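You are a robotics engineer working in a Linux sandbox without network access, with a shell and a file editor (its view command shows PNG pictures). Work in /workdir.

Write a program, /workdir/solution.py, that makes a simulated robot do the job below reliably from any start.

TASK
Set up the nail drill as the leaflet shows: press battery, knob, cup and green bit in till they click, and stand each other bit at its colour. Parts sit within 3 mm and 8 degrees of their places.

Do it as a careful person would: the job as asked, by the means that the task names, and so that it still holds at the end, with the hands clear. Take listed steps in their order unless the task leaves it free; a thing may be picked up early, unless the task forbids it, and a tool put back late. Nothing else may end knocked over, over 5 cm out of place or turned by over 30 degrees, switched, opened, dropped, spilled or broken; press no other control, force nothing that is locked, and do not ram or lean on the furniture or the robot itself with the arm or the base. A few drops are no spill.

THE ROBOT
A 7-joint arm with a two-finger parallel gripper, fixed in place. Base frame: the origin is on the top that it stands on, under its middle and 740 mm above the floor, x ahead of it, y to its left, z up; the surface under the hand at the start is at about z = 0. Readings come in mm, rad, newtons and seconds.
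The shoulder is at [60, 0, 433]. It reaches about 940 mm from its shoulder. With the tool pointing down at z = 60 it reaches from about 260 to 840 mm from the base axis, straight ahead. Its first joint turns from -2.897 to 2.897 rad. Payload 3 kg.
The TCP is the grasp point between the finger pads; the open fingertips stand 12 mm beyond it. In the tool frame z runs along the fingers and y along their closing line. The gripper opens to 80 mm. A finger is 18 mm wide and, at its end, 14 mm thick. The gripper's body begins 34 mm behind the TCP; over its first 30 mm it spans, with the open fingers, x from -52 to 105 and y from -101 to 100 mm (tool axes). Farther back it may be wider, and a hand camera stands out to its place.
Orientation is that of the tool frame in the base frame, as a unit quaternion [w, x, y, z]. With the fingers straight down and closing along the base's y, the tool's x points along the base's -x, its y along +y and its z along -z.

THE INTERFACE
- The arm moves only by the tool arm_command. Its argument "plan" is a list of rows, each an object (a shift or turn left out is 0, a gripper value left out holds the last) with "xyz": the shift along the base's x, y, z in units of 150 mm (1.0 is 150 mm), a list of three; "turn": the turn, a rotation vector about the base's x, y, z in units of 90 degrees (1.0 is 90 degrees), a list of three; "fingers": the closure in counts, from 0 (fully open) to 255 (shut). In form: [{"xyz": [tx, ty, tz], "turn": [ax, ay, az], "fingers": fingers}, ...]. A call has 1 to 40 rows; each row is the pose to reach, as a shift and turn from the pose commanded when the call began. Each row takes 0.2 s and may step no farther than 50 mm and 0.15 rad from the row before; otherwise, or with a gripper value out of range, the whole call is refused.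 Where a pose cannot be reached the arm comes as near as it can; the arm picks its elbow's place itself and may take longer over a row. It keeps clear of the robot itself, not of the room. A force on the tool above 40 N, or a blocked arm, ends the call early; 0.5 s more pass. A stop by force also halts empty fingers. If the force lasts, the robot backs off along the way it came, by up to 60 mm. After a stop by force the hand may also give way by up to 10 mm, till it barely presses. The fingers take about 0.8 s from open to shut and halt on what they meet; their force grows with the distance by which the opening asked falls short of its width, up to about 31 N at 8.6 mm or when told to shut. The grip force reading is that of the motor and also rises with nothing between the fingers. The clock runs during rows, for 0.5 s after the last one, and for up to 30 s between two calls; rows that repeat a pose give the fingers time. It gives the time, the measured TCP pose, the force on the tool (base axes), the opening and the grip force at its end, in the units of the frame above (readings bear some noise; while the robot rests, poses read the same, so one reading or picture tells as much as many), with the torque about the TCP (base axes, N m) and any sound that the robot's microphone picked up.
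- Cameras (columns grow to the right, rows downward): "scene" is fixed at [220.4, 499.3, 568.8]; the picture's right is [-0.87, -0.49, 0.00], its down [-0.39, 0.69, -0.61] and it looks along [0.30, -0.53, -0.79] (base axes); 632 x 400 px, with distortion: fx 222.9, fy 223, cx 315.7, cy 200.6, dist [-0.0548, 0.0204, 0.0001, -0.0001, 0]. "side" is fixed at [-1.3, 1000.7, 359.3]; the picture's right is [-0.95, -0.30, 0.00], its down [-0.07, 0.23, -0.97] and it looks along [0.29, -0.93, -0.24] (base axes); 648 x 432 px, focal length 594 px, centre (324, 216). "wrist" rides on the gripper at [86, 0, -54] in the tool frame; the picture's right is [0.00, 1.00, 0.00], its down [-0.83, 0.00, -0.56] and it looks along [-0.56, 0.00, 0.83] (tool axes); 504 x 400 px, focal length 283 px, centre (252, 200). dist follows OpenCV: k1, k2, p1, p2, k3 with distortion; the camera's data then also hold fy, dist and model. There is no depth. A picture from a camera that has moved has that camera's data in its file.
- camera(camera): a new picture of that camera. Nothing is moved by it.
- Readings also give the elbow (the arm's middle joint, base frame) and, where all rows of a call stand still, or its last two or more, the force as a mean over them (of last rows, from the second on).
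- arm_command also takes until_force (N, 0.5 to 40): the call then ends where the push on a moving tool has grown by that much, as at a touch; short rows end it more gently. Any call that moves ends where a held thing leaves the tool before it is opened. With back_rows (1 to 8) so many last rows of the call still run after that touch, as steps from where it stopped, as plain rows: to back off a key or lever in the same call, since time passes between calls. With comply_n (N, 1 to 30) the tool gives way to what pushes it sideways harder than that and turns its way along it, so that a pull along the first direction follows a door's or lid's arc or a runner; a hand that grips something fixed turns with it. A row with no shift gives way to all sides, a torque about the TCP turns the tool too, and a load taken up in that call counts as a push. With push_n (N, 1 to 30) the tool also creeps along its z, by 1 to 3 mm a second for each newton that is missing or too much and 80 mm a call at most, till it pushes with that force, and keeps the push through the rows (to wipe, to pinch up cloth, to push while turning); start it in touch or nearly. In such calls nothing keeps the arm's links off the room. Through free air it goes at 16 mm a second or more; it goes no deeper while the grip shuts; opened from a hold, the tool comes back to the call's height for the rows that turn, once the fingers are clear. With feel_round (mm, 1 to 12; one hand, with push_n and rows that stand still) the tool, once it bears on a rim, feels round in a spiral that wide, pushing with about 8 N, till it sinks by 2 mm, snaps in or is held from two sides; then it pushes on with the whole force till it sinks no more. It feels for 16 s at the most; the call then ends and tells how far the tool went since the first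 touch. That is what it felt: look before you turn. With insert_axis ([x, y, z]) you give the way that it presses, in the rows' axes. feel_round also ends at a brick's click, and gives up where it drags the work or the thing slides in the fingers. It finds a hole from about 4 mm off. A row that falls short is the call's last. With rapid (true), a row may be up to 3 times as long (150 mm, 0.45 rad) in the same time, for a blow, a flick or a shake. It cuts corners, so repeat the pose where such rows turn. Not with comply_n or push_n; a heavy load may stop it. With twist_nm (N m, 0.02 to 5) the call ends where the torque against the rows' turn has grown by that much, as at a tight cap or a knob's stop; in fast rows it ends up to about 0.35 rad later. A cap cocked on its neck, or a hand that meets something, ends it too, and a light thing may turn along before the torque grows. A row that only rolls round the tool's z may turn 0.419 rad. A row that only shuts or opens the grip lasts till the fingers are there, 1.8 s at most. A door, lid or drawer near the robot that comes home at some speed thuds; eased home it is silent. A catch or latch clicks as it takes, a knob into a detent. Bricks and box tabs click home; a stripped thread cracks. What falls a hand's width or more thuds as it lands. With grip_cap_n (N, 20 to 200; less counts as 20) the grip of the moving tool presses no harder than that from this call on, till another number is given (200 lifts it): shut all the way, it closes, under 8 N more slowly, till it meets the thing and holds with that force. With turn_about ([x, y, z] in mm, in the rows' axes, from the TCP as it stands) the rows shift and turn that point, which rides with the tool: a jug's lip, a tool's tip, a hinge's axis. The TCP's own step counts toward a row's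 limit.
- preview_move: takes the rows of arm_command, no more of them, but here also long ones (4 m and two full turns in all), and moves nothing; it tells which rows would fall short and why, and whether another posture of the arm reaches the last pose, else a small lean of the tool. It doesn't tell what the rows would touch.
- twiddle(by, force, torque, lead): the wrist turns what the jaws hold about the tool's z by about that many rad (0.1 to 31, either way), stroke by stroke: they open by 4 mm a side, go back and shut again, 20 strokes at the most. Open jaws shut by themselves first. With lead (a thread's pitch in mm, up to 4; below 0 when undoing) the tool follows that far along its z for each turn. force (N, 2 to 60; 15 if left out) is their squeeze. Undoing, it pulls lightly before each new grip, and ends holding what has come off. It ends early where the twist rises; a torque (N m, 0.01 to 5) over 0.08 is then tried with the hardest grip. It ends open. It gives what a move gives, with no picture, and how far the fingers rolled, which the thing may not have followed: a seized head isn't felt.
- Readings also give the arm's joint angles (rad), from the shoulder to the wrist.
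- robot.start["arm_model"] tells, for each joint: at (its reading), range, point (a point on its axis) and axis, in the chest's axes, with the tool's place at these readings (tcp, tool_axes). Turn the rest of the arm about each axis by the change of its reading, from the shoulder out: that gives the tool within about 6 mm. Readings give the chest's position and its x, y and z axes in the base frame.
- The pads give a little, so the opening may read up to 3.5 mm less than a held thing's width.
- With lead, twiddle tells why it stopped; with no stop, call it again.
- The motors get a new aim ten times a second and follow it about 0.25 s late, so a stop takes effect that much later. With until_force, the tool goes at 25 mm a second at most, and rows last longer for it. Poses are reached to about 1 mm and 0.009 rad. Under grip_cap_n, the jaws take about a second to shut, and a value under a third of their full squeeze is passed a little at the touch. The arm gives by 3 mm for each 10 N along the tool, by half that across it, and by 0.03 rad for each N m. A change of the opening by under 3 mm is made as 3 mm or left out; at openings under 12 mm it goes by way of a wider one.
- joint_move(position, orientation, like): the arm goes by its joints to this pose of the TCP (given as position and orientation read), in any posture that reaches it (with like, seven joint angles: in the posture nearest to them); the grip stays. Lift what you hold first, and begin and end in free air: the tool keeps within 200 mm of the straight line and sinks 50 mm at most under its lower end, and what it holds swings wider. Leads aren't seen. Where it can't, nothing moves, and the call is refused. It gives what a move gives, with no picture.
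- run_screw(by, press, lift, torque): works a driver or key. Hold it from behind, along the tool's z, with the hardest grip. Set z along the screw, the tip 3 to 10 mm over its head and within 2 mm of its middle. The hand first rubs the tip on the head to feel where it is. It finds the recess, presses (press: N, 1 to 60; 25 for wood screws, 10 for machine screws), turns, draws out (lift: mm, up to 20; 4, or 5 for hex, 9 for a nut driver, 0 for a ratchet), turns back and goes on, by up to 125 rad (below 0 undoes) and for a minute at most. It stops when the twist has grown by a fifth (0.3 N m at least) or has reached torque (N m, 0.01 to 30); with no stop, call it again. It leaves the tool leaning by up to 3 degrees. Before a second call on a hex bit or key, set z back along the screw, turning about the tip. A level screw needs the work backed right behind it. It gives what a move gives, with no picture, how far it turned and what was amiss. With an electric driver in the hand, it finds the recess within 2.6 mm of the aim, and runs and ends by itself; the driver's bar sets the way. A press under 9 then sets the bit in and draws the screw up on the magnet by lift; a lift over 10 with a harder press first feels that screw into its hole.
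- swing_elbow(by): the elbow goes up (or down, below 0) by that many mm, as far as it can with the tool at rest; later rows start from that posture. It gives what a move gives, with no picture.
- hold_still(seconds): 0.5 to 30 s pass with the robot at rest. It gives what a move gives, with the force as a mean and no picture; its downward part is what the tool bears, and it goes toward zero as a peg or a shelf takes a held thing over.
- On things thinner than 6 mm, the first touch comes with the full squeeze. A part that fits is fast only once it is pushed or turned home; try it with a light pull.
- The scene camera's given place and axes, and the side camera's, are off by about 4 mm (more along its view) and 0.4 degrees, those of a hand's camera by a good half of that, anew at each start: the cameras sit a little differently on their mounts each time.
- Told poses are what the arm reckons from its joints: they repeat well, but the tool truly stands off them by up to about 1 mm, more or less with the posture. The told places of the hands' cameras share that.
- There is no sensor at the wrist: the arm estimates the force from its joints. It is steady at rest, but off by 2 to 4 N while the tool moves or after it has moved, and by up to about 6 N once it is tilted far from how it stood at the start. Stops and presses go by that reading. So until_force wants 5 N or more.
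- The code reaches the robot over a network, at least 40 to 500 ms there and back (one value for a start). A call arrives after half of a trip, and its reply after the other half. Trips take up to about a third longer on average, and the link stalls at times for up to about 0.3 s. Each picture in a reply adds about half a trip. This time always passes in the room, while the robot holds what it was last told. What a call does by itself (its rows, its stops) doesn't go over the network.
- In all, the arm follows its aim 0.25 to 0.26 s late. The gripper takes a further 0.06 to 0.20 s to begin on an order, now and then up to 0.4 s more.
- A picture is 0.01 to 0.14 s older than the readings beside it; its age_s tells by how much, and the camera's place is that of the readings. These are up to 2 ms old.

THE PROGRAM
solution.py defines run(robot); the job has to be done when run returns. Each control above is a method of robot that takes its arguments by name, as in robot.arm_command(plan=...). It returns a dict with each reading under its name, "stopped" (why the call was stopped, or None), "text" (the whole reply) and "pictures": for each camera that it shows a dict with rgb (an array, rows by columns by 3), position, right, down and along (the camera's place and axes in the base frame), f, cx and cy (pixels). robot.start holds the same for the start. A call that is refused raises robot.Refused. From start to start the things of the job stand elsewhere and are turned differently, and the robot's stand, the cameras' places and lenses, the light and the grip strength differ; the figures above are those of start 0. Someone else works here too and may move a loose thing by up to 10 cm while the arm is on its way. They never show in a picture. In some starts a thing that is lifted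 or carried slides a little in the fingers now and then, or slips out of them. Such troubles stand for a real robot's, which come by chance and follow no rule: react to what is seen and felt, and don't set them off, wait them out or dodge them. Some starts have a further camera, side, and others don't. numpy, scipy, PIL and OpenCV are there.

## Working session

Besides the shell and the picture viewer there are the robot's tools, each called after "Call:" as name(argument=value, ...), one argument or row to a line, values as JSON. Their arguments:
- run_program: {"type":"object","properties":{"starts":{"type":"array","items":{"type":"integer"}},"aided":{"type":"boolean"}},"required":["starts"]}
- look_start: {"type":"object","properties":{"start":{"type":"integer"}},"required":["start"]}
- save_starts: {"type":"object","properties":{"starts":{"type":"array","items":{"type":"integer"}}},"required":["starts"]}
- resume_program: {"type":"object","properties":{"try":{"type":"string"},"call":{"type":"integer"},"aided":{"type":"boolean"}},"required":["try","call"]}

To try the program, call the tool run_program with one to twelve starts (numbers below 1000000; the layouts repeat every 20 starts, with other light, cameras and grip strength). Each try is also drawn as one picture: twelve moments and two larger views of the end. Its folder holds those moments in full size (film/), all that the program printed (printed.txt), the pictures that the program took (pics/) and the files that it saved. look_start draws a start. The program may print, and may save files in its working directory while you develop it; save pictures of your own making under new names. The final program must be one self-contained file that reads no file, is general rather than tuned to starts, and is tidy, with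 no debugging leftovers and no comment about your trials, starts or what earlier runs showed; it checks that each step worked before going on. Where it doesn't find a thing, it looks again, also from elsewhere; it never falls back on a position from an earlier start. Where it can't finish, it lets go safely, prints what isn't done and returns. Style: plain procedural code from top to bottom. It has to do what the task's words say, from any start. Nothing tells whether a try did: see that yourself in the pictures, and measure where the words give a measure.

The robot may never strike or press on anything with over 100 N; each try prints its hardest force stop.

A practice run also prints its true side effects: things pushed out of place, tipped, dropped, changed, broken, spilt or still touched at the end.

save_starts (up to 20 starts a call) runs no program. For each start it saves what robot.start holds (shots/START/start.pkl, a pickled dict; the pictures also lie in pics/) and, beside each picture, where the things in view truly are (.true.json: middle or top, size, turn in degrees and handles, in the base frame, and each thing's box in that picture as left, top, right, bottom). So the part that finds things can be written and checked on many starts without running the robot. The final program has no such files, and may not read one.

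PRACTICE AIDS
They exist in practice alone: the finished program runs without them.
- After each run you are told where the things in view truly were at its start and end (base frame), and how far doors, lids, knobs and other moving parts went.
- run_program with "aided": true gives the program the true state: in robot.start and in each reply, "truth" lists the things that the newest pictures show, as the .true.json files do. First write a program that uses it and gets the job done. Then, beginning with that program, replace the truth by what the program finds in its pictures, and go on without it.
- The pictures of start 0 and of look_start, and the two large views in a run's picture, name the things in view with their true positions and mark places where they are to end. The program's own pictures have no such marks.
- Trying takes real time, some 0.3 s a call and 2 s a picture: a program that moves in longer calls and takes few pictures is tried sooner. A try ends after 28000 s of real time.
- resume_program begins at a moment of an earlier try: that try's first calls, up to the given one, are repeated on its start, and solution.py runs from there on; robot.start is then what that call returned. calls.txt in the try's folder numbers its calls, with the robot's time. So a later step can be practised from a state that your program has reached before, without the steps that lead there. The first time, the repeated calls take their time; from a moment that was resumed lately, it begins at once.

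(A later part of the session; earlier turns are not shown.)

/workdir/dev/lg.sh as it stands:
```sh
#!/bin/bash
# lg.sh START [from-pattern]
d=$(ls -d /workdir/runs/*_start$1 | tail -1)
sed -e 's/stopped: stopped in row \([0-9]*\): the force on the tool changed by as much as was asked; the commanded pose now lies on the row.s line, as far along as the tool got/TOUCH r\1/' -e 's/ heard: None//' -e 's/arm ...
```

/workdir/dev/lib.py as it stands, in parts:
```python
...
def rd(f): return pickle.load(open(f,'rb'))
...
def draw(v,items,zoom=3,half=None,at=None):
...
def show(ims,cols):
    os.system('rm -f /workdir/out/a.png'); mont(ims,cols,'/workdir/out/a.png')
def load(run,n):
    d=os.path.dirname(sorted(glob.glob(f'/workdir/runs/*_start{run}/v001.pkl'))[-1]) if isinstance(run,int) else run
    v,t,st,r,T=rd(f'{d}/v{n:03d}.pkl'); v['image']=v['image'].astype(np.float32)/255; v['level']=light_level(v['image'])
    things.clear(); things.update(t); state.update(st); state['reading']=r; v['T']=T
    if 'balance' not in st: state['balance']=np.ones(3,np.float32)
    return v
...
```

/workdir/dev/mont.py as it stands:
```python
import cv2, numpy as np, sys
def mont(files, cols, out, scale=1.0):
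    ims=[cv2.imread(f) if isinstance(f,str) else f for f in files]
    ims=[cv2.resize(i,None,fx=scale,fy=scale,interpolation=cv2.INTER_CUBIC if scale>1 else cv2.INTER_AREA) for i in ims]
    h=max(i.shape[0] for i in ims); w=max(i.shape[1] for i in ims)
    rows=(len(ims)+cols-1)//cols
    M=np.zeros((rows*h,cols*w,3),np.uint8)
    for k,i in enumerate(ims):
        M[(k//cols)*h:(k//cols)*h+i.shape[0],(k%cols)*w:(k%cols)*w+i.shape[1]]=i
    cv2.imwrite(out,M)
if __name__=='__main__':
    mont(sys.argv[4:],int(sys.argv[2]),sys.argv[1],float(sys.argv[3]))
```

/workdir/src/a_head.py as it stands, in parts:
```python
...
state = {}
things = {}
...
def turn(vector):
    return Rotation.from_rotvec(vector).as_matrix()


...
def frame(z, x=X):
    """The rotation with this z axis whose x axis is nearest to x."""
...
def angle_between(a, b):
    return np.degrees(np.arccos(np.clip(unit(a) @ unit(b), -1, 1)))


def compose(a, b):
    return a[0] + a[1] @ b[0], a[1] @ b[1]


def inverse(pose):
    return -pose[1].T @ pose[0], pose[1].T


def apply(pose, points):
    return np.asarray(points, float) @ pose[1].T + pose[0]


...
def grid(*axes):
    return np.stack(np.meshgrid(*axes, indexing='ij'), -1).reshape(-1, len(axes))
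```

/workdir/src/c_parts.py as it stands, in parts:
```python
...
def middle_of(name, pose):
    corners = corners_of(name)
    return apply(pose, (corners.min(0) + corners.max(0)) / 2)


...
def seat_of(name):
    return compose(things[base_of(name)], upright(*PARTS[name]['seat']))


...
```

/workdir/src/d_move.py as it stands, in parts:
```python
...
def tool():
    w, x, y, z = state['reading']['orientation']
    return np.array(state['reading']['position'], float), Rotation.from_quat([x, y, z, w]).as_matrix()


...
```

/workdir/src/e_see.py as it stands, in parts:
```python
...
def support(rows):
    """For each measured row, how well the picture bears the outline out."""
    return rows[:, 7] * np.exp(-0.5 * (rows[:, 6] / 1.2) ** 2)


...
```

```bash
cd /workdir && cat src/e_see.py src/f_find.py
```

```text
# ---------------------------------------------------------------- seeing

# Hue, its leeway, and the saturations at which the colour begins to count and counts in full.
HUES = {'red': (358, 10, 0.38, 0.55), 'pink': (346, 24, 0.15, 0.26), 'orange': (22, 10, 0.38, 0.5),
        'yellow': (51, 12, 0.42, 0.6), 'green': (135, 30, 0.3, 0.5), 'blue': (232, 22, 0.25, 0.45),
        'wood': (43, 17, 0.12, 0.2)}


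def ramp(value, none, full):
    return np.clip((value - none) / (full - none), 0, 1)


def light_level(image):
    """For each pixel, how bright the brighter things around it are."""
    value = cv2.medianBlur(image.max(2), 5)
    return cv2.GaussianBlur(cv2.dilate(value, np.ones((35, 35))), (0, 0), 10) + 0.01


def snapshot():
    """A picture of the hand's camera, with what is needed to measure in it."""
    picture = state['robot'].camera(camera='wrist')['pictures']['wrist']
    image = np.asarray(picture['rgb'], np.float32) / 255
    axes = Rotation.from_matrix(np.array([picture['right'], picture['down'], picture['along']]).T).as_matrix()
    return dict(image=image, level=light_level(image), told=(np.array(picture['position'], float), axes),
                focal=picture['f'], centre=np.array([picture['cx'], picture['cy']]) - 0.5, gap=gap(),
                held={state['held']: compose(tool(), state['hold'])} if state['held'] else {})


def eye_of(view):
    return compose(view['told'], state['mount'])


def project(view, points):
    local = apply(inverse(eye_of(view)), points)
    return view['focal'] * local[..., :2] / np.maximum(local[..., 2:], 1) + view['centre']


def rays(view, pixels):
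    local = (np.asarray(pixels, float) - view['centre']) / view['focal']
    return unit(np.concatenate([local, np.ones_like(local[..., :1])], -1)) @ eye_of(view)[1].T


def in_picture(view, pixels, border=3):
    return ((pixels > border) & (pixels < np.array(view['image'].shape[1::-1]) - 1 - border)).all(-1)


def sample(image, pixels):
    return cv2.remap(image, pixels.astype(np.float32), None, cv2.INTER_LINEAR, borderMode=cv2.BORDER_REPLICATE)


def likeness(colour, rgb, level):
    """How much, from 0 to 1, the pixels of an image look like a colour."""
    rgb = rgb * state['balance'] + np.float32(0.004)
    hue, saturation, value = cv2.split(cv2.cvtColor(rgb, cv2.COLOR_RGB2HSV))
    if colour in HUES:
        middle, leeway, none, full = HUES[colour]
        like = ramp(abs((hue - middle + 180) % 360 - 180), 1.3 * leeway, 0.7 * leeway) * ramp(saturation, none, full)
        if colour in ('wood', 'pink'):
            like *= np.maximum(ramp(saturation, 0.58, 0.46), ramp(abs(hue - 330), 20, 14))
        return like * ramp(value, 0.04, 0.08)
    if colour == 'black':
        return ramp(value / level, 0.68, 0.45) * ramp(saturation, 0.55, 0.4)
    green = np.log(rgb[..., 1] ** 2 / (rgb[..., 0] * rgb[..., 2]))
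    if colour == 'mat':
        return ramp(green, 0.09, 0.15) * ramp(abs(hue - 150), 85, 65) * ramp(saturation, 0.4, 0.3)
    return ramp(green, 0.18, 0.11) * ramp(saturation, 0.22, 0.14) * ramp(value / level, 0.25, 0.4)


def picture_likeness(view, colour):
    return likeness(colour, cv2.GaussianBlur(view['image'], (0, 0), 0.8), view['level'])


FINGER = [piece('black', grid([-9, 9], [0, 14], [-5, TIP])),
          piece('metal', np.vstack([grid([-9, 9], [9, 14], [-2, TIP]), grid([-11, 11], [17, 28], [-24])])),
          piece('metal', np.vstack([grid([-11, 11], [17, 28], [-24]), grid([-12, 12], [0, 30], [-34])]))]
PLATE = piece('black', grid([-173, 173], [-173, 173], [-15, 15]))


def solids(view, *but):
    """What may stand in a view's way: (pose, piece, margin)."""
    hand = compose(eye_of(view), inverse(CAMERA))
    found = [(compose(hand, (Y * side * view['gap'] / 2, np.diag([side, side, 1.0]))), each, 0.7)
             for side in (1, -1) for each in FINGER]
    found.append((STAND[0][:2], PLATE, 3))
    return found + [(pose, each, 1 if name in PARTS else -1.2)
                    for name, pose in {**things, **view['held']}.items() if name not in but for each in SHAPES[name]]


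def hidden(view, points, solids_):
    """Which points the camera cannot see because of these solids."""
    eye, blocked = eye_of(view)[0], np.zeros(len(points), bool)
    directions = unit(points - eye)
    for pose, each, margin in solids_:
        middle = apply(pose, each['middle']) - eye
        aside = (middle @ middle) - np.maximum(directions @ middle, 0) ** 2
        near = np.flatnonzero(~blocked & (aside < (each['radius'] + 3) ** 2))
        if len(near):
            normals = each['planes'][:, :3] @ pose[1].T
            outside = normals @ (eye - pose[0]) + each['planes'][:, 3] - margin
            closing = (eye - points[near]) @ normals.T + 1e-9
            share = outside / closing
            enters = np.where(closing > 0, share, 0).max(1)
            blocked[near] = (enters < np.where(closing < 0, share, 1).min(1)) & (enters < 0.999)
    return blocked


def outline(name, pose, view, others):
    """The visible outline of a thing: for each piece its colour, points, their pixels and outward normals."""
    found = []
    for each in SHAPES[name]:
        corners = apply(pose, each['corners'])
        if (apply(inverse(eye_of(view)), corners)[:, 2] < 10).any():
            continue
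        pixels = project(view, corners)
        hull = cv2.convexHull(pixels.astype(np.float32), returnPoints=False)[:, 0]
        hull = np.r_[hull, hull[0]]
        sides = np.diff(pixels[hull], axis=0)
        along = np.r_[0, np.cumsum(np.linalg.norm(sides, axis=1))]
        marks = np.arange(0.5, along[-1], max(2, along[-1] / 160))
        points = np.stack([np.interp(marks, along, corners[hull, k]) for k in range(3)], 1)
        normals = unit(sides[np.searchsorted(along, marks) - 1, ::-1] * (1, -1))
        pixels = project(view, points)
        around = others + [(pose, other, -0.05) for other in SHAPES[name] if other is not each]
        alike = [solid for solid in around if solid[1]['colour'] == each['colour']]
        keep = in_picture(view, pixels) & (points[:, 2] > -3) & ~hidden(view, points, around)
        keep &= ~hidden(view, eye_of(view)[0] + 3000 * rays(view, pixels + 2 * normals), alike)
        if keep.any():
            found.append((each['colour'], points[keep], pixels[keep], normals[keep]))
    return found


def nearest_edges(view, colour, pixels, normals, reach):
    """How far along each normal a colour ends in the picture, and how clearly (0 to 1)."""
    steps = np.arange(-reach - 4.5, reach + 2.6, 0.5)
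    line = pixels[:, None] + normals[:, None] * steps[:, None]
    rgb = sum(sample(view['image'], line + side * (normals[:, None, ::-1] * (1, -1))) for side in (-1, 0, 1)) / 3
    change = np.linalg.norm(rgb[:, 4:] - rgb[:, :-4], axis=2)
    before, here, after = change[:, 6:-4], change[:, 7:-3], change[:, 8:-2]
    clearness = ramp(here / (rgb[:, 9:-5].mean(2) + 0.1), 0.05, 0.3) * (here >= np.maximum(before, after))
    if colour in ('metal', 'hollow'):
        clearness *= 0.6
    else:
        like = likeness(colour, rgb, sample(view['level'], pixels[:, None]))
        if colour == 'grey':
            own = np.median(sample(view['image'], (pixels + pixels.mean(0))[None] / 2)[0], 0)
            like *= ramp(np.linalg.norm(rgb - own, axis=2) / (np.linalg.norm(own) + 0.1), 0.12, 0.05)
        clearness *= np.maximum(like[:, 5:-9], 0.8 * like[:, :-14]) * (1 - 0.8 * like[:, 13:-1])
    preference = clearness * here ** 0.3 * np.exp(-0.5 * (steps[9:-5] / reach) ** 2)
    best = np.arange(len(pixels)), preference.argmax(1)
    nudge = (after[best] - before[best]) / (4 * here[best] - 2 * before[best] - 2 * after[best] + 1e-6)
    return steps[9:-5][best[1]] + 0.5 * np.clip(nudge, -0.5, 0.5), clearness[best]


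def measure(name, pose, view, others, reach):
    """Compares a thing's outline with a picture.

    Gives rows of: the point (3), the pixels gained per mm that it moves (3), the pixels that are missing,
    how clear the edge is and the weight that the row deserves among its likes.
    """
    rows = [np.zeros((0, 9))]
    for colour, points, pixels, normals in outline(name, pose, view, others):
        missing, clearness = nearest_edges(view, colour, pixels, normals, reach)
        slant = -(normals * (pixels - view['centre'])).sum(1)
        depth = apply(inverse(eye_of(view)), points)[:, 2:]
        gain = np.c_[normals * view['focal'], slant] @ eye_of(view)[1].T / depth
        rows.append(np.c_[points, gain, missing, clearness, (normals @ normals.T > 0.9).sum(1) ** -0.6])
    return np.vstack(rows)


def firmness(rows, missing, reach):
    """The weights of measured rows in a fit, with little say for those that disagree."""
    return rows[:, 7] * rows[:, 8] / (1 + (missing / (0.25 * reach)) ** 2) / (0.2 * reach) ** 2


def support(rows):
    """For each measured row, how well the picture bears the outline out."""
    return rows[:, 7] * np.exp(-0.5 * (rows[:, 6] / 1.2) ** 2)


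def fit(name, pose, views, leeway, reaches=(6, 4, 2.5, 2, 2), axes=np.eye(3), pivot=None):
    """Lays a thing's shape over its outline in some views.

    leeway: how far it may shift (mm) and turn (degrees) along and about the axes. Gives the pose and its rows.
    """
    pivot = SHAPES[name][0]['middle'] if pivot is None else pivot
    stiffness = np.diag(np.r_[leeway[:3], np.radians(leeway[3:]), 0.3] ** -2.0)
    others = [solids(view, name) for view in views]
    start, change = pose, np.zeros(7)
    for reach in reaches:
        rows = np.vstack([measure(name, pose, view, around, reach) for view, around in zip(views, others)])
        levers = np.cross(rows[:, :3] - apply(pose, pivot), rows[:, 3:6])
        slopes = np.c_[rows[:, 3:6] @ axes, levers @ axes, np.ones(len(rows))]
        wanted = rows[:, 6] + slopes[:, :6] @ change[:6]
        for ease in (3, 1.5, 1):
            weighted = slopes.T * firmness(rows, (wanted - slopes @ change) / ease, reach)
            change = np.linalg.solve(weighted @ slopes + stiffness, weighted @ wanted)
        rotation = turn(axes @ change[3:6]) @ start[1]
        pose = apply(start, pivot) + axes @ change[:3] - rotation @ pivot, rotation
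    rows[:, 6] = wanted - slopes @ change
    return pose, rows


def calibrate(views):
    """Finds how the camera truly sits on the hand, and the dock's pose with it, from views of the dock."""
    stiffness = np.diag(np.array([2, 2, 4, 0.004, 0.004, 0.004, 20, 20, 0.5, 0.2]) ** -2.0)
    start, change, state['mount'] = things['dock'], np.zeros(10), upright(0, 0, 0)
    for reach in (9, 7, 5, 3, 2, 2):
        rows, slopes = [], []
        for view in views:
            own = measure('dock', things['dock'], view, solids(view, 'dock'), reach)
            own = own[own[:, 2] > things['dock'][0][2] - 1]
            (eye, axes), points, gain = eye_of(view), own[:, :3], own[:, 3:6]
            rows.append(own)
            slopes.append(np.c_[-gain @ axes, np.cross(eye - points, gain) @ axes,
                                gain, np.cross(points - things['dock'][0], gain)[:, 2]])
        rows, slopes = np.vstack(rows), np.vstack(slopes)
        wanted = rows[:, 6] + slopes @ change
        for ease in (3, 1.5, 1):
            weighted = slopes.T * firmness(rows, (wanted - slopes @ change) / ease, reach) / 4
            change = np.linalg.solve(weighted @ slopes + stiffness, weighted @ wanted)
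        state['mount'] = change[:3], turn(change[3:6])
        things['dock'] = start[0] + change[6:9], turn(Z * change[9]) @ start[1]


# ---------------------------------------------------------------- finding things in pictures

CELL = 4.0
PLAN_X, PLAN_Y = np.arange(-500, 1000, CELL), np.arange(-900, 1000, CELL)


def around(length, width):
    points = grid(np.linspace(-1, 1, 5), np.linspace(-1, 1, 7))
    return points[abs(points).max(1) == 1] * (length / 2, width / 2)


# What tells the large things from above: the height of their origin, then (colour, height, places, weight).
BOARD_MARKS = 20, [('wood', 20, around(152, 222), 1), ('wood', 20, around(80, 110), 0.5), ('mat', 0, around(200, 270), 1)]
MARKS = {
    'leaflet': (0, [('mat', 0, grid([-14], np.linspace(-200, 200, 11)), 1), ('mat', 0, grid([0], [-228, 228]), 1.5)]
                + [('white', z, grid([z * 0.577], np.linspace(-200, 200, 9)), 1) for z in (12, 80, 160)]),
    'dock': (40, [('white', 40, around(150, 96), 0.4), ('mat', 0, around(220, 160), 0.3), ('pink', 40, [(56, 22)], 4)]
             + [(colour, 40, [at], 4) for colour, at in RINGS.items()]),
    'first board': BOARD_MARKS,
    'second board': BOARD_MARKS}


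def balance_colours(views):
    """Sets the white balance by the pale green mat."""
    logs = np.log(np.vstack([cv2.blur(view['image'], (5, 5))[::4, ::4].reshape(-1, 3) for view in views]) + 0.004)
    tints = (logs - logs[:, 1:2])[(abs(logs[:, 0] - logs[:, 2]) < 0.25) & (logs[:, 1] > -1.5)]
    green = -tints.sum(1)
    mat = np.median(tints[green > np.percentile(green, 70)], 0)
    for _ in range(8):
        mat = tints[np.linalg.norm(tints - mat, axis=1) < 0.04].mean(0)
    state['balance'] = (np.exp(-mat) * (0.87, 1, 0.93)).astype(np.float32)


def uncovered(view, solids_):
    """A mask of the pixels that show none of these solids."""
    mask = np.ones(view['image'].shape[:2], np.float32)
    for pose, each, _ in solids_:
        corners = apply(pose, each['corners'])
        if (apply(inverse(eye_of(view)), corners)[:, 2] > 10).any():
            cv2.fillConvexPoly(mask, cv2.convexHull(np.clip(project(view, corners), -2e4, 2e4).astype(np.int32)), 0)
    return cv2.erode(mask, np.ones((5, 5)))


def from_above(views, colour, height):
    """A map of a level: from 1 where the views show this colour to -1 where they show another; 0 where unseen."""
    points = grid(PLAN_X, PLAN_Y, [height]).reshape(len(PLAN_X), -1, 3)
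    total, count = 0, 0.01
    for view in views:
        pixels = np.clip(project(view, points), -9, 9999)
        seen = in_picture(view, pixels) * sample(uncovered(view, solids(view, *things)), pixels)
        total, count = total + seen * (2 * sample(picture_likeness(view, colour), pixels) - 1), count + seen
    return (total / count).astype(np.float32)


def mat_edges(views):
    """The edges of as much of the mat as the views show: their outward directions and distances."""
    mat = cv2.erode((from_above(views, 'mat', 0) > 0.6).astype(np.uint8), np.ones((7, 7)))
    _, labels, stats, _ = cv2.connectedComponentsWithStats(mat)
    cells = np.argwhere((mat > 0) & (stats[labels, cv2.CC_STAT_AREA] > 300))
    if len(cells) < 3:
        raise Failed('the mat was not found')
    corners = cv2.convexHull((cells * CELL + (PLAN_X[0], PLAN_Y[0])).astype(np.float32))
    edges = ConvexHull(cv2.approxPolyDP(corners, 12, True)[:, 0]).equations
    return edges[:, :2], -edges[:, 2]


def inside_mat(points):
    """How far points lie within the mat's edges."""
    outward, distances = state['mat']
    return (distances - points[..., :2] @ outward.T).min(-1)


def walls_round_mat():
    """Walls along the mat's edges, but for those beside the robot."""
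    return [block((np.r_[outward * (distance + 505), 0], frame(Z, np.r_[outward, 0])), (1000, 4000, 4000))
            for outward, distance in zip(*state['mat']) if distance - outward @ SHOULDER[:2] > 300]


def merit(rows):
    """How strongly pictures speak for a pose: borne out outline counts for it, the rest against it."""
    return (support(rows) - 0.22).sum()


def is_there(rows):
    return len(rows) > 12 and support(rows).mean() > 0.3


def search_large(name, views):
    """The likeliest pose of the leaflet, the dock or a board."""
    height, marks = MARKS[name]
    maps = [cv2.GaussianBlur(cv2.dilate(from_above(views, colour, z), np.ones((3 if len(places) == 1 else 1,) * 2)),
                             (0, 0), 0.7) for colour, z, places, _ in marks]
    cells = grid(PLAN_X, PLAN_Y, [10])
    taken = inside_mat(cells) < 45
    for other in list(MARKS)[:list(MARKS).index(name)]:
        taken |= distance_to(blocks_of(other, things[other])[0], cells) < 45
    best = -np.inf, None
    for yaw in np.arange(0, 2 * np.pi, 0.06):
        score = -1000 * taken.reshape(maps[0].shape).astype(np.float32)
        for level, (_, _, places, weight) in zip(maps, marks):
            for shift in np.rint(np.asarray(places) @ turn(Z * yaw)[:2, :2].T / CELL).astype(int):
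                score += weight * np.roll(level, -shift, (0, 1))
        if score.max() > best[0]:
            i, j = np.unravel_index(score.argmax(), score.shape)
            best = score.max(), upright(PLAN_X[i], PLAN_Y[j], height, yaw)
    return fit(name, best[1], views, (10, 10, 0.3, 0.01, 0.01, 4), (10, 8, 6, 4, 2, 2))[0]


def spots(name, views, count):
    """Places where the views agree on a patch of the part's colour and size."""
    main = SHAPES[name][0]
    responses, points = [], []
    for view in views:
        others = solids(view, name)
        alike = [solid for solid in others if solid[1]['colour'] == main['colour'] and solid[1] is not PLATE]
        alike += [(things['leaflet'], SHAPES['leaflet'][0], 0)] * ('leaflet' in things) + others[:2 * len(FINGER)]
        like = picture_likeness(view, main['colour']) * uncovered(view, alike)
        size = view['focal'] * np.sort(np.ptp(main['corners'], axis=0))[1] / eye_of(view)[0][2]
        response = cv2.GaussianBlur(like, (0, 0), 0.3 * size) - cv2.GaussianBlur(like, (0, 0), size)
        responses.append(response)
        peaks = np.argwhere((response == cv2.dilate(response, np.ones((int(size) | 1,) * 2))) & (response > 0.08))
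        for peak in peaks[np.argsort(-response[tuple(peaks.T)])[:25]]:
            eye, ray = eye_of(view)[0], rays(view, peak[::-1])
            if ray[2] < -0.3:
                points.append(eye + np.outer((np.arange(4, 90, 3.0) - eye[2]) / ray[2], ray))
    if not points:
        return []
    points = np.vstack(points)
    points = points[inside_mat(points) > -30]
    total, seen_by = np.zeros(len(points)), np.zeros(len(points))
    for view, response in zip(views, responses if len(points) else []):
        pixels = np.clip(project(view, points), -9, 9999)
        seen = in_picture(view, pixels) & ~hidden(view, points, solids(view, name))
        total, seen_by = total + seen * sample(response, pixels[None])[0], seen_by + seen
    scores = total / (seen_by + 0.7) - 0.0005 * abs(points[:, 2] - 35)
    found = []
    while len(found) < count and len(points) and scores.max() > 0.04:
        found.append(points[scores.argmax()])
        scores[np.linalg.norm((points - found[-1]) * (1, 1, 0.4), axis=1) < main['radius'] * 1.2] = 0
    return found


def attitudes(name):
    """The ways that a part may stand or lie."""
    headings = heading(np.arange(12) * np.pi / 6)
    if name == 'battery':
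        return [frame(z, x) for level in headings[:6] for z, x in ((Z, level), (level, Z), (level, np.cross(Z, level)))]
    leaning = [frame(level + Z * rise) for rise in (-0.5, 1) for level in headings[::2]]
    return [np.eye(3), frame(-Z)] + [frame(level) for level in headings] + leaning


def ground_under(points):
    """The height of the mat, the board or the dock that lies under each point."""
    ground = 0
    for name in ('dock', *BOARDS):
        if name in things:
            over = (abs(apply(inverse(things[name]), points)[..., :2]) < size_of(name)[:2] / 2).all(-1)
            ground = np.maximum(ground, things[name][0][2] * over)
    return ground


def floating(name, pose):
    """How far a part in this pose would float over what bears it: in a board's hole if it can, and out of it."""
    corners = apply(pose, corners_of(name))
    ground = ground_under(corners)
    height = (corners[:, 2] - ground).min()
    in_hole = pose[1][2, 2] > 0.95 and 0 < ground.min() < 30
    return np.array([height + PARTS[name]['sunk'] * in_hole, height])


def search_part(name, views, count=9, guesses=()):
    """The poses of a part that the views speak for, the likeliest first, each with its merit."""
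    def worth(found):
        return merit(found[1]) / (1 + (abs(floating(name, found[0])).min() / (0.03 * distance)) ** 2)

    main, candidates = SHAPES[name][0], []
    groups = [[(spot - rotation @ main['middle'], rotation) for rotation in attitudes(name)]
              for spot in spots(name, views, count)]
    groups = [[shifted(pose, -Z * floating(name, pose)[0]) for pose in group] for group in groups]
    for group in [[guess] for guess in guesses] + groups:
        spot = apply(group[0], main['middle'])
        near = [view for view in views if in_picture(view, project(view, spot))]
        if not near:
            continue
        distance = np.mean([np.linalg.norm(eye_of(view)[0] - spot) for view in near])
        coarse = np.clip((1600 + 60 * main['radius']) / distance, 5, 18)
        tried = [fit(name, pose, near, (8, 8, 3, 10, 10, 15), (coarse, 0.6 * coarse)) for pose in group]
        tried = [fit(name, pose, near, (5, 5, 5, 15, 15, 15), (6, 4, 2, 2)) for pose, _ in sorted(tried, key=worth)[-6:]]
        best = max(tried, key=worth)
        if is_there(best[1]) and abs(floating(name, best[0])).min() < 0.04 * distance:
            candidates.append((worth(best) * support(best[1]).mean(), best[0]))
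            if candidates[-1][0] > 30 and len(group) > 1:
                break
    return sorted(candidates, key=lambda each: -each[0])
```

```bash
cd /workdir && dev/lg.sh 272 "^95[0-9]s" | grep -v "plan_pick.*False\|refine dock" | cut -c1-175 | head -62; cd dev; cat > t24.py <<'E'
from lib import *
ims=[]
for n in (127,128,130,131,135,141,145,146):
    v=load(272,n); c=seat_of('yellow')[0]+Z*24
    items=[('dock',things['dock'])]+([('yellow',v['held']['yellow'])] if v['held'] else [])
    im=draw(v,items,4,55,c); cv2.putText(im,f'{n}',(4,20),0,.7,(0,0,255),2); ims.append(im)
show(ims,4)
E
python t24.py
```

```text
952s grasped grip@[-0.2 0. 3.7] tip@[-2. 0. 40.6]
952s measure_hold v127 c515 grip@[-0.2 -0.2 3.7] tip@[-1.2 0.2 40.7] slant -1.6 side -0.7 gap 9.0 err [0.8 -1.1 -1. ] tilt 3:2
952s pick yellow v127 c515 
967s measure_hold v128 c520 grip@[0.6 -0.3 4.7] tip@[-0.4 0.3 41.7] slant -1.5 side -0.8 gap 9.0 err [-0.7 1.4 1.1] tilt 0:2
970s measure_hold v129 c522 grip@[-2.9 -0.1 7.3] tip@[8.3 0.6 42.5] slant 17.6 side -1.1 gap 9.0 err [-0.6 2.3 -1.3] tilt 19:2
970s SLID from grasped grip@[-0.2 0. 3.7] tip@[-2. 0. 40.6]
973s measure_hold v130 c524 grip@[-2.8 -0.4 7.4] tip@[8.4 0.4 42.7] slant 17.6 side -1.2 gap 9.0 err [-0.1 1.8 -1.8] tilt 0:18
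976s call 527 TOUCH r5 F [0.3, 2.7, 1.9] at [479.9, -49.5, 81.0] gap 9.0
980s push_in yellow v130 c530 False left [0.8 -0.1 16.2] F [-0.8, 2.4, 9.4] 
982s measure_hold v131 c532 grip@[-2.9 -0.5 7.4] tip@[8.2 0.4 42.7] slant 17.4 side -1.3 gap 9.0 err [-0. 2.2 -1.9] tilt 0:18
984s call 534 TOUCH r5 F [0.2, 1.6, 0.7] at [480.4, -50.4, 81.1] gap 9.0
988s push_in yellow v131 c537 False left [0.5 0.8 16.4] F [-1.0, 2.3, 8.9] 
990s measure_hold v132 c539 grip@[-2.7 -0.3 7.6] tip@[8.6 0.5 42.8] slant 17.8 side -1.1 gap 9.0 err [-0.3 2. -2. ] tilt 1:18
992s call 541 TOUCH r5 F [0.5, 1.9, 2.6] at [479.5, -47.4, 81.0] gap 9.0
997s push_in yellow v132 c544 False left [0.8 0.1 16.1] F [-1.4, 1.8, 10.2] 
998s measure_hold v133 c546 grip@[-2.8 -0.3 7.4] tip@[8.3 0.5 42.7] slant 17.6 side -1.2 gap 9.0 err [0.3 2.4 -1.5] tilt 0:19
1000s call 548 TOUCH r6 F [0.2, 2.0, 2.5] at [480.9, -48.6, 80.8] gap 9.0
1005s push_in yellow v133 c551 False left [-0.1 0.4 16.2] F [-1.4, 1.9, 10.0] 
1006s measure_hold v134 c553 grip@[-2.6 -0.2 7.7] tip@[8.9 0.5 42.9] slant 18.1 side -1.0 gap 9.0 err [-0.4 2.3 -1.4] tilt 0:19
1009s call 555 TOUCH r5 F [0.7, 1.5, 2.4] at [478.0, -49.6, 80.7] gap 9.0
1012s push_in yellow v134 c557 False left [0.6 0.3 15.7] F [-0.2, 2.2, 7.8] 
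1014s measure_hold v135 c559 grip@[-2.8 0.1 7.5] tip@[8.5 1.1 42.8] slant 17.7 side -1.4 gap 9.0 err [-0.5 1.9 -1.8] tilt 0:19
1016s call 561 TOUCH r5 F [0.3, 1.0, 2.2] at [480.6, -52.8, 80.8] gap 9.0
1021s push_in yellow v135 c564 False left [0.3 0.5 15.8] F [-0.4, 1.5, 9.1] 
1022s measure_hold v136 c566 grip@[-2.8 -0.2 7.5] tip@[8.5 0.6 42.8] slant 17.8 side -1.3 gap 9.0 err [-0.7 1.9 -2. ] tilt 0:20
1025s call 568 TOUCH r5 F [-0.6, 1.1, 2.9] at [478.6, -45.9, 80.8] gap 9.0
1030s push_in yellow v136 c571 False left [0.2 0.6 15.5] F [-1.6, 0.4, 10.3] 
1031s measure_hold v137 c573 grip@[-3. 0.1 7.3] tip@[8.1 1.1 42.6] slant 17.5 side -1.6 gap 9.0 err [0.2 2.8 -2.3] tilt 0:20
1033s call 575 TOUCH r7 F [0.8, 1.0, 1.3] at [481.0, -50.1, 80.6] gap 9.0
1038s push_in yellow v137 c578 False left [-0.2 0.7 15.9] F [-0.9, 0.8, 9.2] 
1040s measure_hold v138 c580 grip@[-2.9 -0.5 7.4] tip@[8.3 0.2 42.6] slant 17.6 side -1.0 gap 9.0 err [-0.7 2.8 -1.7] tilt 0:21
1042s call 582 TOUCH r6 F [-0.2, 1.5, 2.2] at [477.7, -48.4, 80.3] gap 9.0
1046s push_in yellow v138 c584 False left [0.6 -0.6 15.5] F [-1.3, 1.1, 7.4] 
1047s measure_hold v139 c586 grip@[-2.9 -0.1 7.4] tip@[8.3 0.8 42.6] slant 17.7 side -1.4 gap 9.0 err [-0.5 3. -1.7] tilt 0:21
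1049s call 588 TOUCH r6 F [0.0, 1.4, 2.1] at [477.9, -50.7, 80.3] gap 9.0
1054s push_in yellow v139 c591 False left [0.5 1.2 15.5] F [-1.8, 2.1, 9.6] 
1056s measure_hold v140 c593 grip@[-2.9 0. 7.4] tip@[8.3 0.9 42.6] slant 17.6 side -1.4 gap 9.0 err [-0.6 2.7 -2.5] tilt 0:21
1058s call 595 TOUCH r6 F [-0.3, 1.7, 1.8] at [480.8, -47.3, 80.2] gap 9.0
1063s push_in yellow v140 c598 False left [0.9 0.3 15.2] F [-2.5, 1.5, 9.5] 
1064s measure_hold v141 c600 grip@[-2.9 -0.1 7.4] tip@[8.4 0.7 42.6] slant 17.8 side -1.3 gap 9.0 err [-0.2 3.4 -2.4] tilt 0:22
1068s place yellow RAISED Failed('the yellow did not find its way in') v 141 call 601
1068s measure_hold v142 c602 grip@[-3. -0.1 7.4] tip@[7.9 0.1 42.7] slant 17.1 side -0.4 gap 9.0 err [-1.1 3.1 -1.5] tilt 1:22
1081s measure_hold v143 c607 grip@[-2.9 -0.4 7.4] tip@[8.2 0.2 42.7] slant 17.5 side -0.9 gap 9.0 err [0.8 -3.2 -1.8] tilt 1:22
1084s measure_hold v144 c609 grip@[-2.9 -0. 7.4] tip@[8.4 0.4 42.6] slant 17.7 side -0.7 gap 9.0 err [0.8 -2.7 -2.1] tilt 0:22
1087s measure_hold v145 c611 grip@[-2.6 -0.3 7.6] tip@[9.5 -0.1 42.5] slant 19.1 side -0.3 gap 9.0 err [1.2 -3.2 -1.9] tilt 2:22
1090s call 614 TOUCH r6 F [1.0, 1.4, 2.3] at [482.5, -58.6, 79.6] gap 9.0
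1099s push_in yellow v145 c620 True left [1.2 -1.3 13.2] F [1.9, -1.1, 12.0] 
1099s offset_from_seat yellow v146 c621 13.066772763377834 err [0.5 -3.6 -16.1] tilt 0:29
1102s place yellow RAISED Failed('the yellow did not go in') v 146 call 622
1111s call 626 TOUCH r4 F [0.9, 2.1, 1.7] at [257.6, -222.3, 56.6] gap 9.0
1130s inspect yellow v148 c635 (True, 'err [0.3 -0.4 0.2] tilt 94:90')
1130s put_down v148 c635 cpu5 
1130s plan_pick yellow v148 c635 cost 16.3 slant 53 skew 0 at [264. -221.5 35.7] open 24 q [-0.6 0.6 -0.1 2.4 -0.2 0.9 -0.1] goal [480.5 -53.6 21.1]
1130s prepare yellow v148 c635 cpu34 
1167s refine yellow v149 c639 [226.5 -207.9 26.3] err [-0.2 -0.8 -0. ] tilt 93:90
1170s refine yellow v150 c641 [226.8 -207.8 25.3] err [0.2 -0.8 -0.2] tilt 91:90
1172s refine yellow v151 c643 [226.9 -207.6 23.9] err [0.2 -0.7 -0.9] tilt 90:90
1174s call 645 TOUCH r5 F [0.6, 2.7, 1.9] at [264.1, -221.7, 35.3] gap 23.9
1183s grasped grip@[-6. 0. 10.8] tip@[21.2 -0. 35.8]
1183s measure_hold v152 c650 grip@[-5.9 -0.9 10.8] tip@[21.5 -0.7 35.6] slant 47.8 side -0.3 gap 8.5 err [-0.1 -1.3 -0.7] tilt 90:90
1183s pick yellow v152 c650 
1198s measure_hold v153 c656 grip@[-5.7 0.2 10.9] tip@[21.8 0.7 35.6] slant 48.1 side -0.8 gap 8.5 err [-0.6 -0.6 -0.6] tilt 1:0
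```

View /workdir/out/a.png

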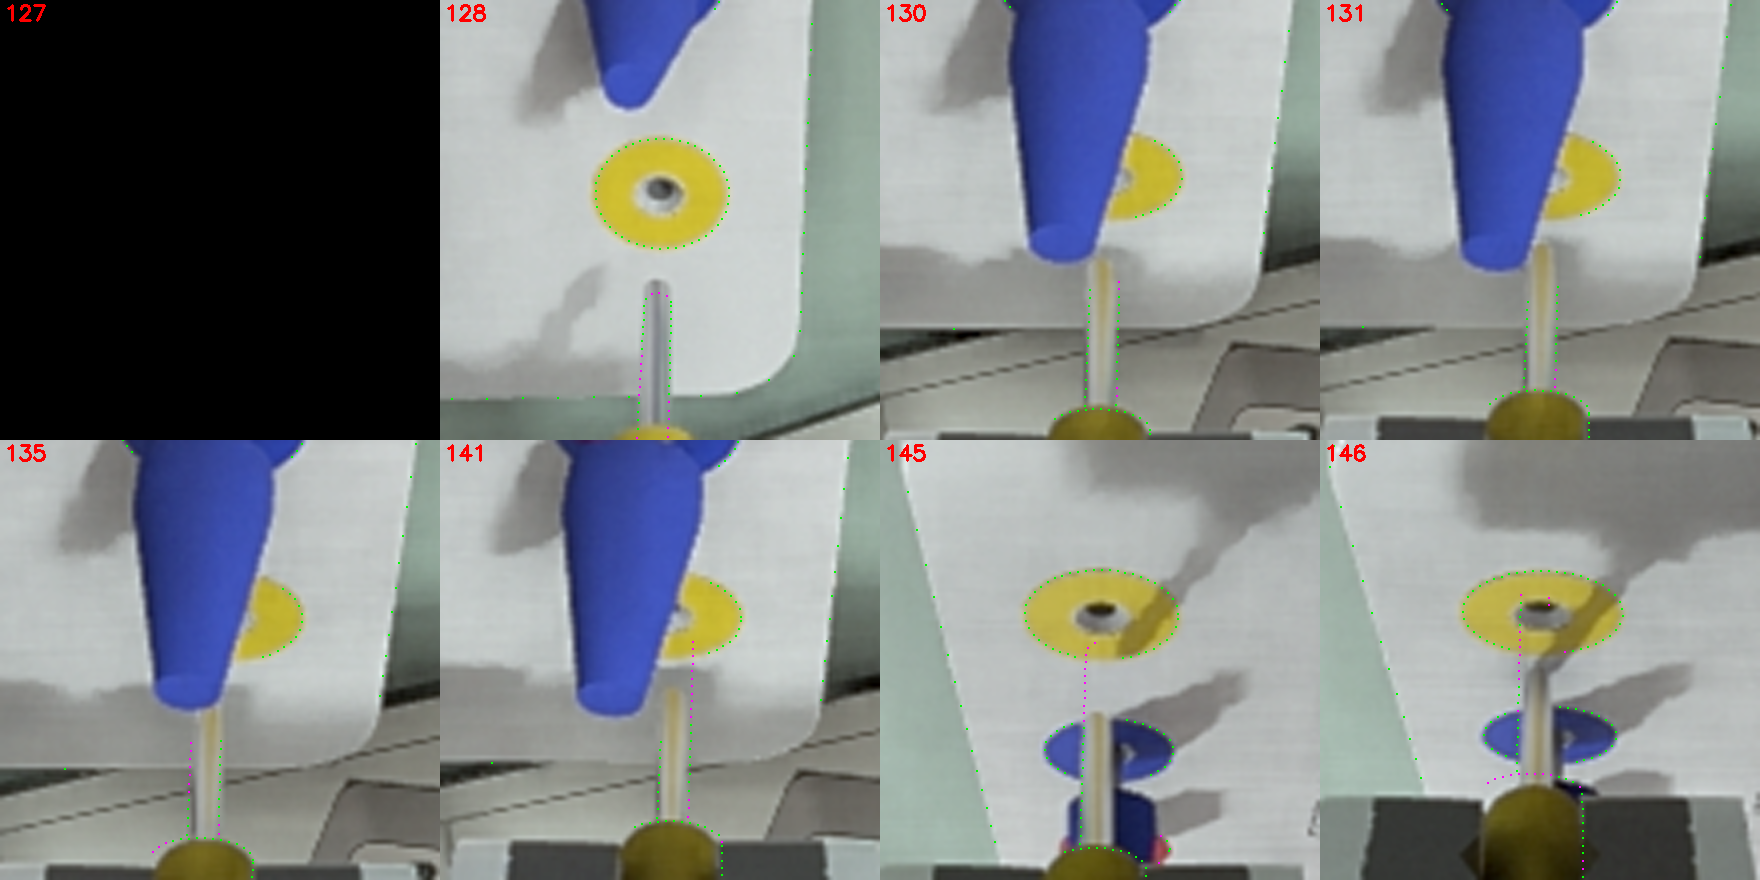

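```bash
cd /workdir/dev && cat t19.py | head -40; grep -h -B1 "SLID from" ../runs/0{17,18,19,20,21,22}*/log.txt | grep measure_hold | sed 's/  */ /g;s/\[ /[/g' | cut -c1-170 | head -70
```

```text
exec(open('/workdir/dev/lib.py').read())
# held-part regression
names=sys.argv[1].split(',')
if len(sys.argv)>2: exec(open(sys.argv[2]).read())
errs={}
for d in sorted(glob.glob('/workdir/runs/01[678]*')+glob.glob('/workdir/runs/02[1-9]*')):
    prev=None
    for f in sorted(glob.glob(d+'/v*.pkl')):
        n=int(f[-7:-4]); st=rd(f)[2]
        if st['held'] not in names: prev=None; continue
        v=load(d,n); name=state['held']; T=v['T'].get(name)
        if prev is not None: state['grasped']=prev
        g=state['grasped']
        try: measure_hold(v)
        except Failed: print(d[-12:],n,'unseen'); continue
        prev=state['grasped']
        e=middle_of(name,compose(tool(),state['hold']))-T['centre']
        errs.setdefault(name,[]).append(e)
        if g is not prev or abs(e).max()>2: print(d[-12:],n,name,'SLID' if g is not prev else '',e,(state['hold'][0]-g[0]),round(angle_between(compose(tool(),state['hold'])[1][:,2],Z)),T['tilt'])
for k,e in errs.items(): e=np.array(e); print(k,len(e),e.mean(0),e.std(0))
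433s measure_hold v60 c226 cpu1 grip@[-0.4 -1. 5.9] tip@[2.8 -1. 38.7] slant 5.6 side -0.1 gap 29.3 err [-0.8 0.9 -2.5] tilt 1:1
258s measure_hold v33 c101 cpu1 grip@[-0.8 -0.6 7.3] tip@[33.3 7.7 12.4] slant 81.5 side -13.5 gap 11.5 err [0.3 0.9 0.3] tilt 84:82
224s measure_hold v33 c104 cpu0 grip@[1. 0.2 7.1] tip@[31.2 -0.7 -6.1] slant 113.5 side 1.6 gap 10.8 err [1. -0.4 0.3] tilt 103:103
518s measure_hold v69 c283 cpu1 grip@[-3.5 -0.3 6.6] tip@[-3.2 -0.4 39.6] slant 0.5 side 0.1 gap 29.2 err [3.2 -0.6 -3.3] tilt 1:0
491s measure_hold v50 c216 cpu1 grip@[0.4 0.6 4.5] tip@[0.5 0.5 15.5] slant 0.4 side 0.5 gap 28.4 err [-0.7 -0.1 -0.7] tilt 0:1
348s measure_hold v51 c179 cpu1 grip@[-2. -0.5 5.7] tip@[-2. -0.5 38.7] slant -0.1 side 0.1 gap 28.4 err [0.5 -0.8 -2.7] tilt 2:2
1183s measure_hold v122 c501 cpu1 grip@[0.2 0.6 4.7] tip@[0.3 0. 41.7] slant 0.2 side 1.0 gap 9.0 err [0.2 -1. -0.5] tilt 3:3
1446s measure_hold v138 c610 cpu1 grip@[-6.5 0.6 10.1] tip@[19.3 0.5 30.7] slant 51.4 side 0.2 gap 10.4 err [0.3 -0.6 -1.5] tilt 89:89
413s measure_hold v53 c205 cpu1 grip@[3.2 -0.3 0.9] tip@[2.6 -0.4 11.8] slant -3.2 side 0.9 gap 28.9 err [-1.9 3.5 3. ] tilt 4:1
421s measure_hold v54 c213 cpu1 grip@[5.4 -0.4 -1.5] tip@[1.2 0. 8.7] slant -22.3 side -2.1 gap 28.9 err [-3. 4.3 5.3] tilt 19:3
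430s measure_hold v55 c222 cpu1 grip@[2.9 -0.1 0.5] tip@[2.4 0.1 11.5] slant -3.0 side -0.6 gap 28.9 err [-0.7 1.5 4.3] tilt 19:22
235s measure_hold v34 c105 cpu0 grip@[-1. -0.4 9.3] tip@[-33.7 2.7 12. ] slant -85.4 side -5.5 gap 10.5 err [0. -0.3 -2.8] tilt 35:34
439s measure_hold v55 c220 cpu1 grip@[-2.6 -0.4 5.9] tip@[-2.3 -0.4 38.9] slant 0.6 side 0.0 gap 28.4 err [1. 1.2 -2.9] tilt 1:0
527s measure_hold v80 c235 cpu1 grip@[-0.8 -0.1 10.1] tip@[-39.9 0.1 37.9] slant -54.7 side -0.2 gap 34.7 err [0.8 -2.5 -7.4] tilt 77:90
839s measure_hold v112 c445 cpu1 grip@[-1.5 0.3 6.5] tip@[-0.5 -0.1 86.5] slant 0.7 side 0.3 gap 16.6 err [0.9 0.2 -1.8] tilt 1:0
266s measure_hold v33 c99 cpu1 grip@[6. -0.8 6.1] tip@[39.4 1. -5.9] slant 109.8 side -2.9 gap 11.5 err [3.1 1.8 2.9] tilt 90:82
555s measure_hold v64 c265 cpu1 grip@[-1.2 -0.2 5.3] tip@[36.2 0.1 76. ] slant 27.9 side -0.2 gap 17.2 err [1.1 0.6 -0.4] tilt 5:0
598s measure_hold v70 c296 cpu1 grip@[-0.1 -0.3 3.8] tip@[26. 0.2 79.5] slant 19.0 side -0.4 gap 17.2 err [0.3 0.1 0.3] tilt 7:8
877s measure_hold v103 c457 cpu1 grip@[1.7 0.4 7.5] tip@[10.9 0.2 39.2] slant 16.2 side 0.2 gap 10.5 err [0.5 0.6 -0.6] tilt 7:7
232s measure_hold v33 c94 cpu1 grip@[2.7 -0.6 11.4] tip@[-31.6 5.2 18.6] slant -78.3 side -9.4 gap 11.1 err [-0.6 -0.9 -0.7] tilt 83:83
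681s measure_hold v86 c350 cpu1 grip@[-5.4 0.4 9.9] tip@[16.3 -2.9 37.8] slant 37.8 side 5.4 gap 11.1 err [-0.7 -0.1 -1. ] tilt 81:83
430s measure_hold v62 c232 cpu1 grip@[-3. 0.4 6.7] tip@[-2.8 0.4 39.7] slant 0.3 side 0.0 gap 28.6 err [2.4 -0.7 -3. ] tilt 0:0
783s measure_hold v108 c489 cpu1 grip@[-2.1 0.1 5.3] tip@[0.8 -0.2 42.2] slant 4.6 side 0.5 gap 8.9 err [-0. -0.8 -1.5] tilt 5:0
970s measure_hold v129 c522 cpu1 grip@[-2.9 -0.1 7.3] tip@[8.3 0.6 42.5] slant 17.6 side -1.1 gap 9.0 err [-0.6 2.3 -1.3] tilt 19:2
245s measure_hold v34 c105 cpu1 grip@[1. 0. 8.9] tip@[-34.1 -2.7 13.2] slant -83.0 side 4.5 gap 11.2 err [0.5 -0.1 -0.1] tilt 82:82
680s measure_hold v101 c394 cpu1 grip@[-1. 1.3 12.8] tip@[-7.4 4.5 45. ] slant -11.1 side -5.5 gap 4.9 err [-5.7 -2.5 12.9] tilt 27:3
1115s measure_hold v175 c645 cpu1 grip@[1.2 -0.3 7. ] tip@[5.5 0.2 39.8] slant 7.5 side -0.9 gap 11.0 err [0.4 -0.3 -0.4] tilt 10:2
260s measure_hold v34 c111 cpu1 grip@[2.7 0.3 8.8] tip@[-28.9 0.1 24.8] slant -63.2 side 0.4 gap 11.2 err [-0.1 -0.7 0.2] tilt 83:82
476s measure_hold v58 c256 cpu1 grip@[-3.4 0.4 6.4] tip@[1.4 0.7 39. ] slant 8.4 side -0.6 gap 29.1 err [-2.3 -1.1 -2.4] tilt 4:3
264s measure_hold v32 c96 cpu1 grip@[0.9 0. 9.1] tip@[30.3 3.9 -5.4] slant 116.2 side -6.7 gap 10.6 err [0.6 -0.7 0.8] tilt 102:101
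482s measure_hold v54 c200 cpu1 grip@[-1.6 0.4 5.5] tip@[-3. 0.4 16.4] slant -7.5 side 0.1 gap 28.8 err [-0.5 -2. -1.9] tilt 8:1
500s measure_hold v57 c212 cpu1 grip@[-2.2 0.7 5.9] tip@[-4. 0.8 16.7] slant -9.0 side -0.6 gap 28.8 err [-0.4 -2.7 -2.9] tilt 1:7
```

```bash
cd /workdir/dev && cat > t26.py <<'E'
exec(open('/workdir/dev/lib.py').read())
# per held picture: base fit and alternative fits (several variants), with true and with falsified grasps
part=int(sys.argv[1]); out=[]
def alts(name,hand,view,g,variant):
    pivot=apply(inverse(g),PAD); res=[]
    for slide,swivel in grid([0,-4,4,-9,9],[0,-0.2,0.2,-0.45,0.45]):
        rot=turn(Y*swivel)@g[1]; guess=(PAD-rot@(pivot+Z*slide),rot)
        if variant==0: pose,rows=fit(name,compose(hand,guess),[view],(2,1,2,3,4,3),(9,6,4,2,2),hand[1],pivot)
        else: pose,rows=fit(name,compose(hand,guess),[view],(0.25,1,2,3,4,3),(9,6,4,2,2),hand[1]@frame(rot[:,2],np.cross(Y,rot[:,2])),pivot+Z*slide)
        res.append((compose(inverse(hand),pose),support(rows),rows[:,8],slide,swivel))
    return res
dirs=sorted(glob.glob('/workdir/runs/018*')+glob.glob('/workdir/runs/02[12]*'))[part::2]
for d in dirs:
    g=None; k=0
    for f in sorted(glob.glob(d+'/v*.pkl')):
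        n=int(f[-7:-4]); st=rd(f)[2]
        if not st['held']: g=None; continue
        v=load(d,n); name=state['held']; T=v['T'].get(name)
        if g is None or name!=last: g=state['grasped']; k=0
        last=name; k+=1
        if k>4 or not T: continue
        hand=tool(); pivot=apply(inverse(g),PAD)
        pose,rows=fit(name,compose(hand,g),[v],(0.3,0.6,0.3,2,1,1),axes=hand[1],pivot=pivot)
        rec=dict(d=d[-12:],n=n,k=k,name=name,hand=hand,T=T,g=g,base=(compose(inverse(hand),pose),support(rows),rows[:,8]),a0=alts(name,hand,v,g,0),a1=alts(name,hand,v,g,1))
        out.append(rec)
pickle.dump(out,open(f'/workdir/out/held{part}.pkl','wb'))
E
(time python t26.py 0 & python t26.py 1; wait) 2>&1 | tail -5
```

```text
real	8m47.085s
user	8m12.796s
sys	0m1.216s
```

```bash
cd /workdir/dev && cat > t27.py <<'E'
from lib import *
R=rd('/workdir/out/held0.pkl')+rd('/workdir/out/held1.pkl'); print(len(R))
def err(r,h):
    p=compose(r['hand'],h); e=middle_of(r['name'],p)-r['T']['centre']+0.8*Z
    return np.linalg.norm(e),abs(angle_between(p[1][:,2],Z)-r['T']['tilt'])
def mer(x,p): 
    w=x[2]**p; return ((x[1]-0.22)*w).sum()/(w.mean() if len(w) else 1)
for var in ('a0','a1'):
  for p in (0,1):
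    for mul,add in ((1.2,3),(1.3,5),(1.5,6),(9,99)):
        bad={}; sw=0; fix=0; miss=[]
        for r in R:
            m0=mer(r['base'],p); c=[x for x in r[var] if len(x[1])>12]
            b=max(c,key=lambda x:mer(x,p)) if c else None
            use=b if b and mer(b,p)>mul*max(m0,0)+add else r['base']
            e0=err(r,r['base'][0]); e=err(r,use[0]); s0=e0[0]+e0[1]/3; s=e[0]+e[1]/3
            if use is not r['base']:
                sw+=1; fix+=s<s0-0.7
                if s>s0+0.7: bad[r['name']]=bad.get(r['name'],0)+1
            if s>4: miss.append(r)
        print(var,p,mul,add,'switch',sw,'better',fix,'worse',bad,'large errors',len(miss))
print()
for r in R:
    e0=err(r,r['base'][0])
    if e0[0]+e0[1]/3>3.5:
        b=max(r['a1'],key=lambda x:mer(x,1)); e=err(r,b[0])
        print(r['d'],r['n'],r['k'],r['name'],f"base {e0[0]:.1f},{e0[1]:.0f} m {mer(r['base'],1):.0f}  alt {e[0]:.1f},{e[1]:.0f} m {mer(b,1):.0f} tilt {r['T']['tilt']}")
E
python t27.py
```

```text
650
a0 0 1.2 3 switch 36 better 10 worse {'black': 3, 'handpiece': 1, 'cup': 10, 'yellow': 2, 'battery': 1, 'knob': 2} large errors 16
a0 0 1.3 5 switch 22 better 9 worse {'cup': 4, 'yellow': 1, 'battery': 1, 'black': 1, 'knob': 2} large errors 15
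a0 0 1.5 6 switch 14 better 7 worse {'cup': 2, 'battery': 1, 'black': 1, 'knob': 1} large errors 16
a0 0 9 99 switch 0 better 0 worse {} large errors 19
a0 1 1.2 3 switch 44 better 13 worse {'red': 2, 'black': 3, 'battery': 3, 'handpiece': 1, 'cup': 13, 'yellow': 2, 'knob': 2} large errors 19
a0 1 1.3 5 switch 29 better 9 worse {'battery': 2, 'cup': 8, 'yellow': 2, 'red': 1, 'black': 2, 'knob': 1} large errors 17
a0 1 1.5 6 switch 15 better 8 worse {'cup': 2, 'battery': 1, 'black': 1, 'knob': 1} large errors 15
a0 1 9 99 switch 0 better 0 worse {} large errors 19
a1 0 1.2 3 switch 26 better 12 worse {'yellow': 2, 'battery': 1, 'black': 3, 'knob': 1} large errors 14
a1 0 1.3 5 switch 16 better 9 worse {'battery': 1, 'black': 2, 'knob': 1} large errors 15
a1 0 1.5 6 switch 12 better 8 worse {'battery': 1, 'black': 2, 'knob': 1} large errors 15
a1 0 9 99 switch 0 better 0 worse {} large errors 19
a1 1 1.2 3 switch 32 better 13 worse {'red': 3, 'black': 4, 'yellow': 1, 'battery': 3, 'knob': 2} large errors 20
a1 1 1.3 5 switch 18 better 10 worse {'battery': 1, 'black': 2, 'knob': 1} large errors 14
a1 1 1.5 6 switch 12 better 8 worse {'battery': 1, 'black': 2, 'knob': 1} large errors 15
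a1 1 9 99 switch 0 better 0 worse {} large errors 19

018_start230 138 1 blue base 2.0,12 m 44  alt 0.8,0 m 64 tilt 89
022_start263 93 1 black base 3.8,5 m 20  alt 4.8,2 m 25 tilt 8
022_start263 94 2 black base 3.7,7 m 24  alt 1.7,3 m 30 tilt 8
022_start263 95 3 black base 3.7,7 m 30  alt 2.2,19 m 38 tilt 8
022_start263 96 4 black base 4.5,8 m 34  alt 2.8,4 m 37 tilt 9
022_start267 103 2 blue base 3.1,5 m 18  alt 0.9,0 m 66 tilt 7
022_start267 104 3 blue base 2.8,6 m 11  alt 0.7,1 m 64 tilt 1
022_start267 105 4 blue base 3.1,6 m 20  alt 0.4,0 m 64 tilt 1
022_start276 34 1 black base 3.4,14 m -1  alt 4.2,1 m 8 tilt 82
021_start250 34 1 blue base 3.3,16 m 14  alt 1.8,0 m 35 tilt 34
022_start264 86 1 battery base 2.0,179 m 59  alt 2.1,179 m 67 tilt 180
022_start264 87 2 battery base 1.0,178 m 52  alt 1.2,179 m 51 tilt 179
022_start264 88 3 battery base 0.4,180 m 43  alt 1.1,177 m 42 tilt 180
022_start264 89 4 battery base 0.7,180 m 36  alt 1.3,178 m 42 tilt 180
022_start269 87 2 black base 3.2,7 m 17  alt 5.9,21 m 27 tilt 1
022_start269 88 3 black base 2.3,9 m 10  alt 4.3,14 m 36 tilt 0
022_start269 89 4 black base 2.5,7 m 6  alt 4.3,12 m 26 tilt 0
022_start272 130 4 yellow base 2.7,2 m 11  alt 0.4,0 m 45 tilt 18
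022_start275 101 1 blue base 21.1,1 m -8  alt 15.7,24 m -3 tilt 3
022_start275 175 1 blue base 4.9,0 m -4  alt 0.5,9 m 30 tilt 2
022_start278 32 1 blue base 2.1,5 m 26  alt 4.9,5 m 32 tilt 101
```

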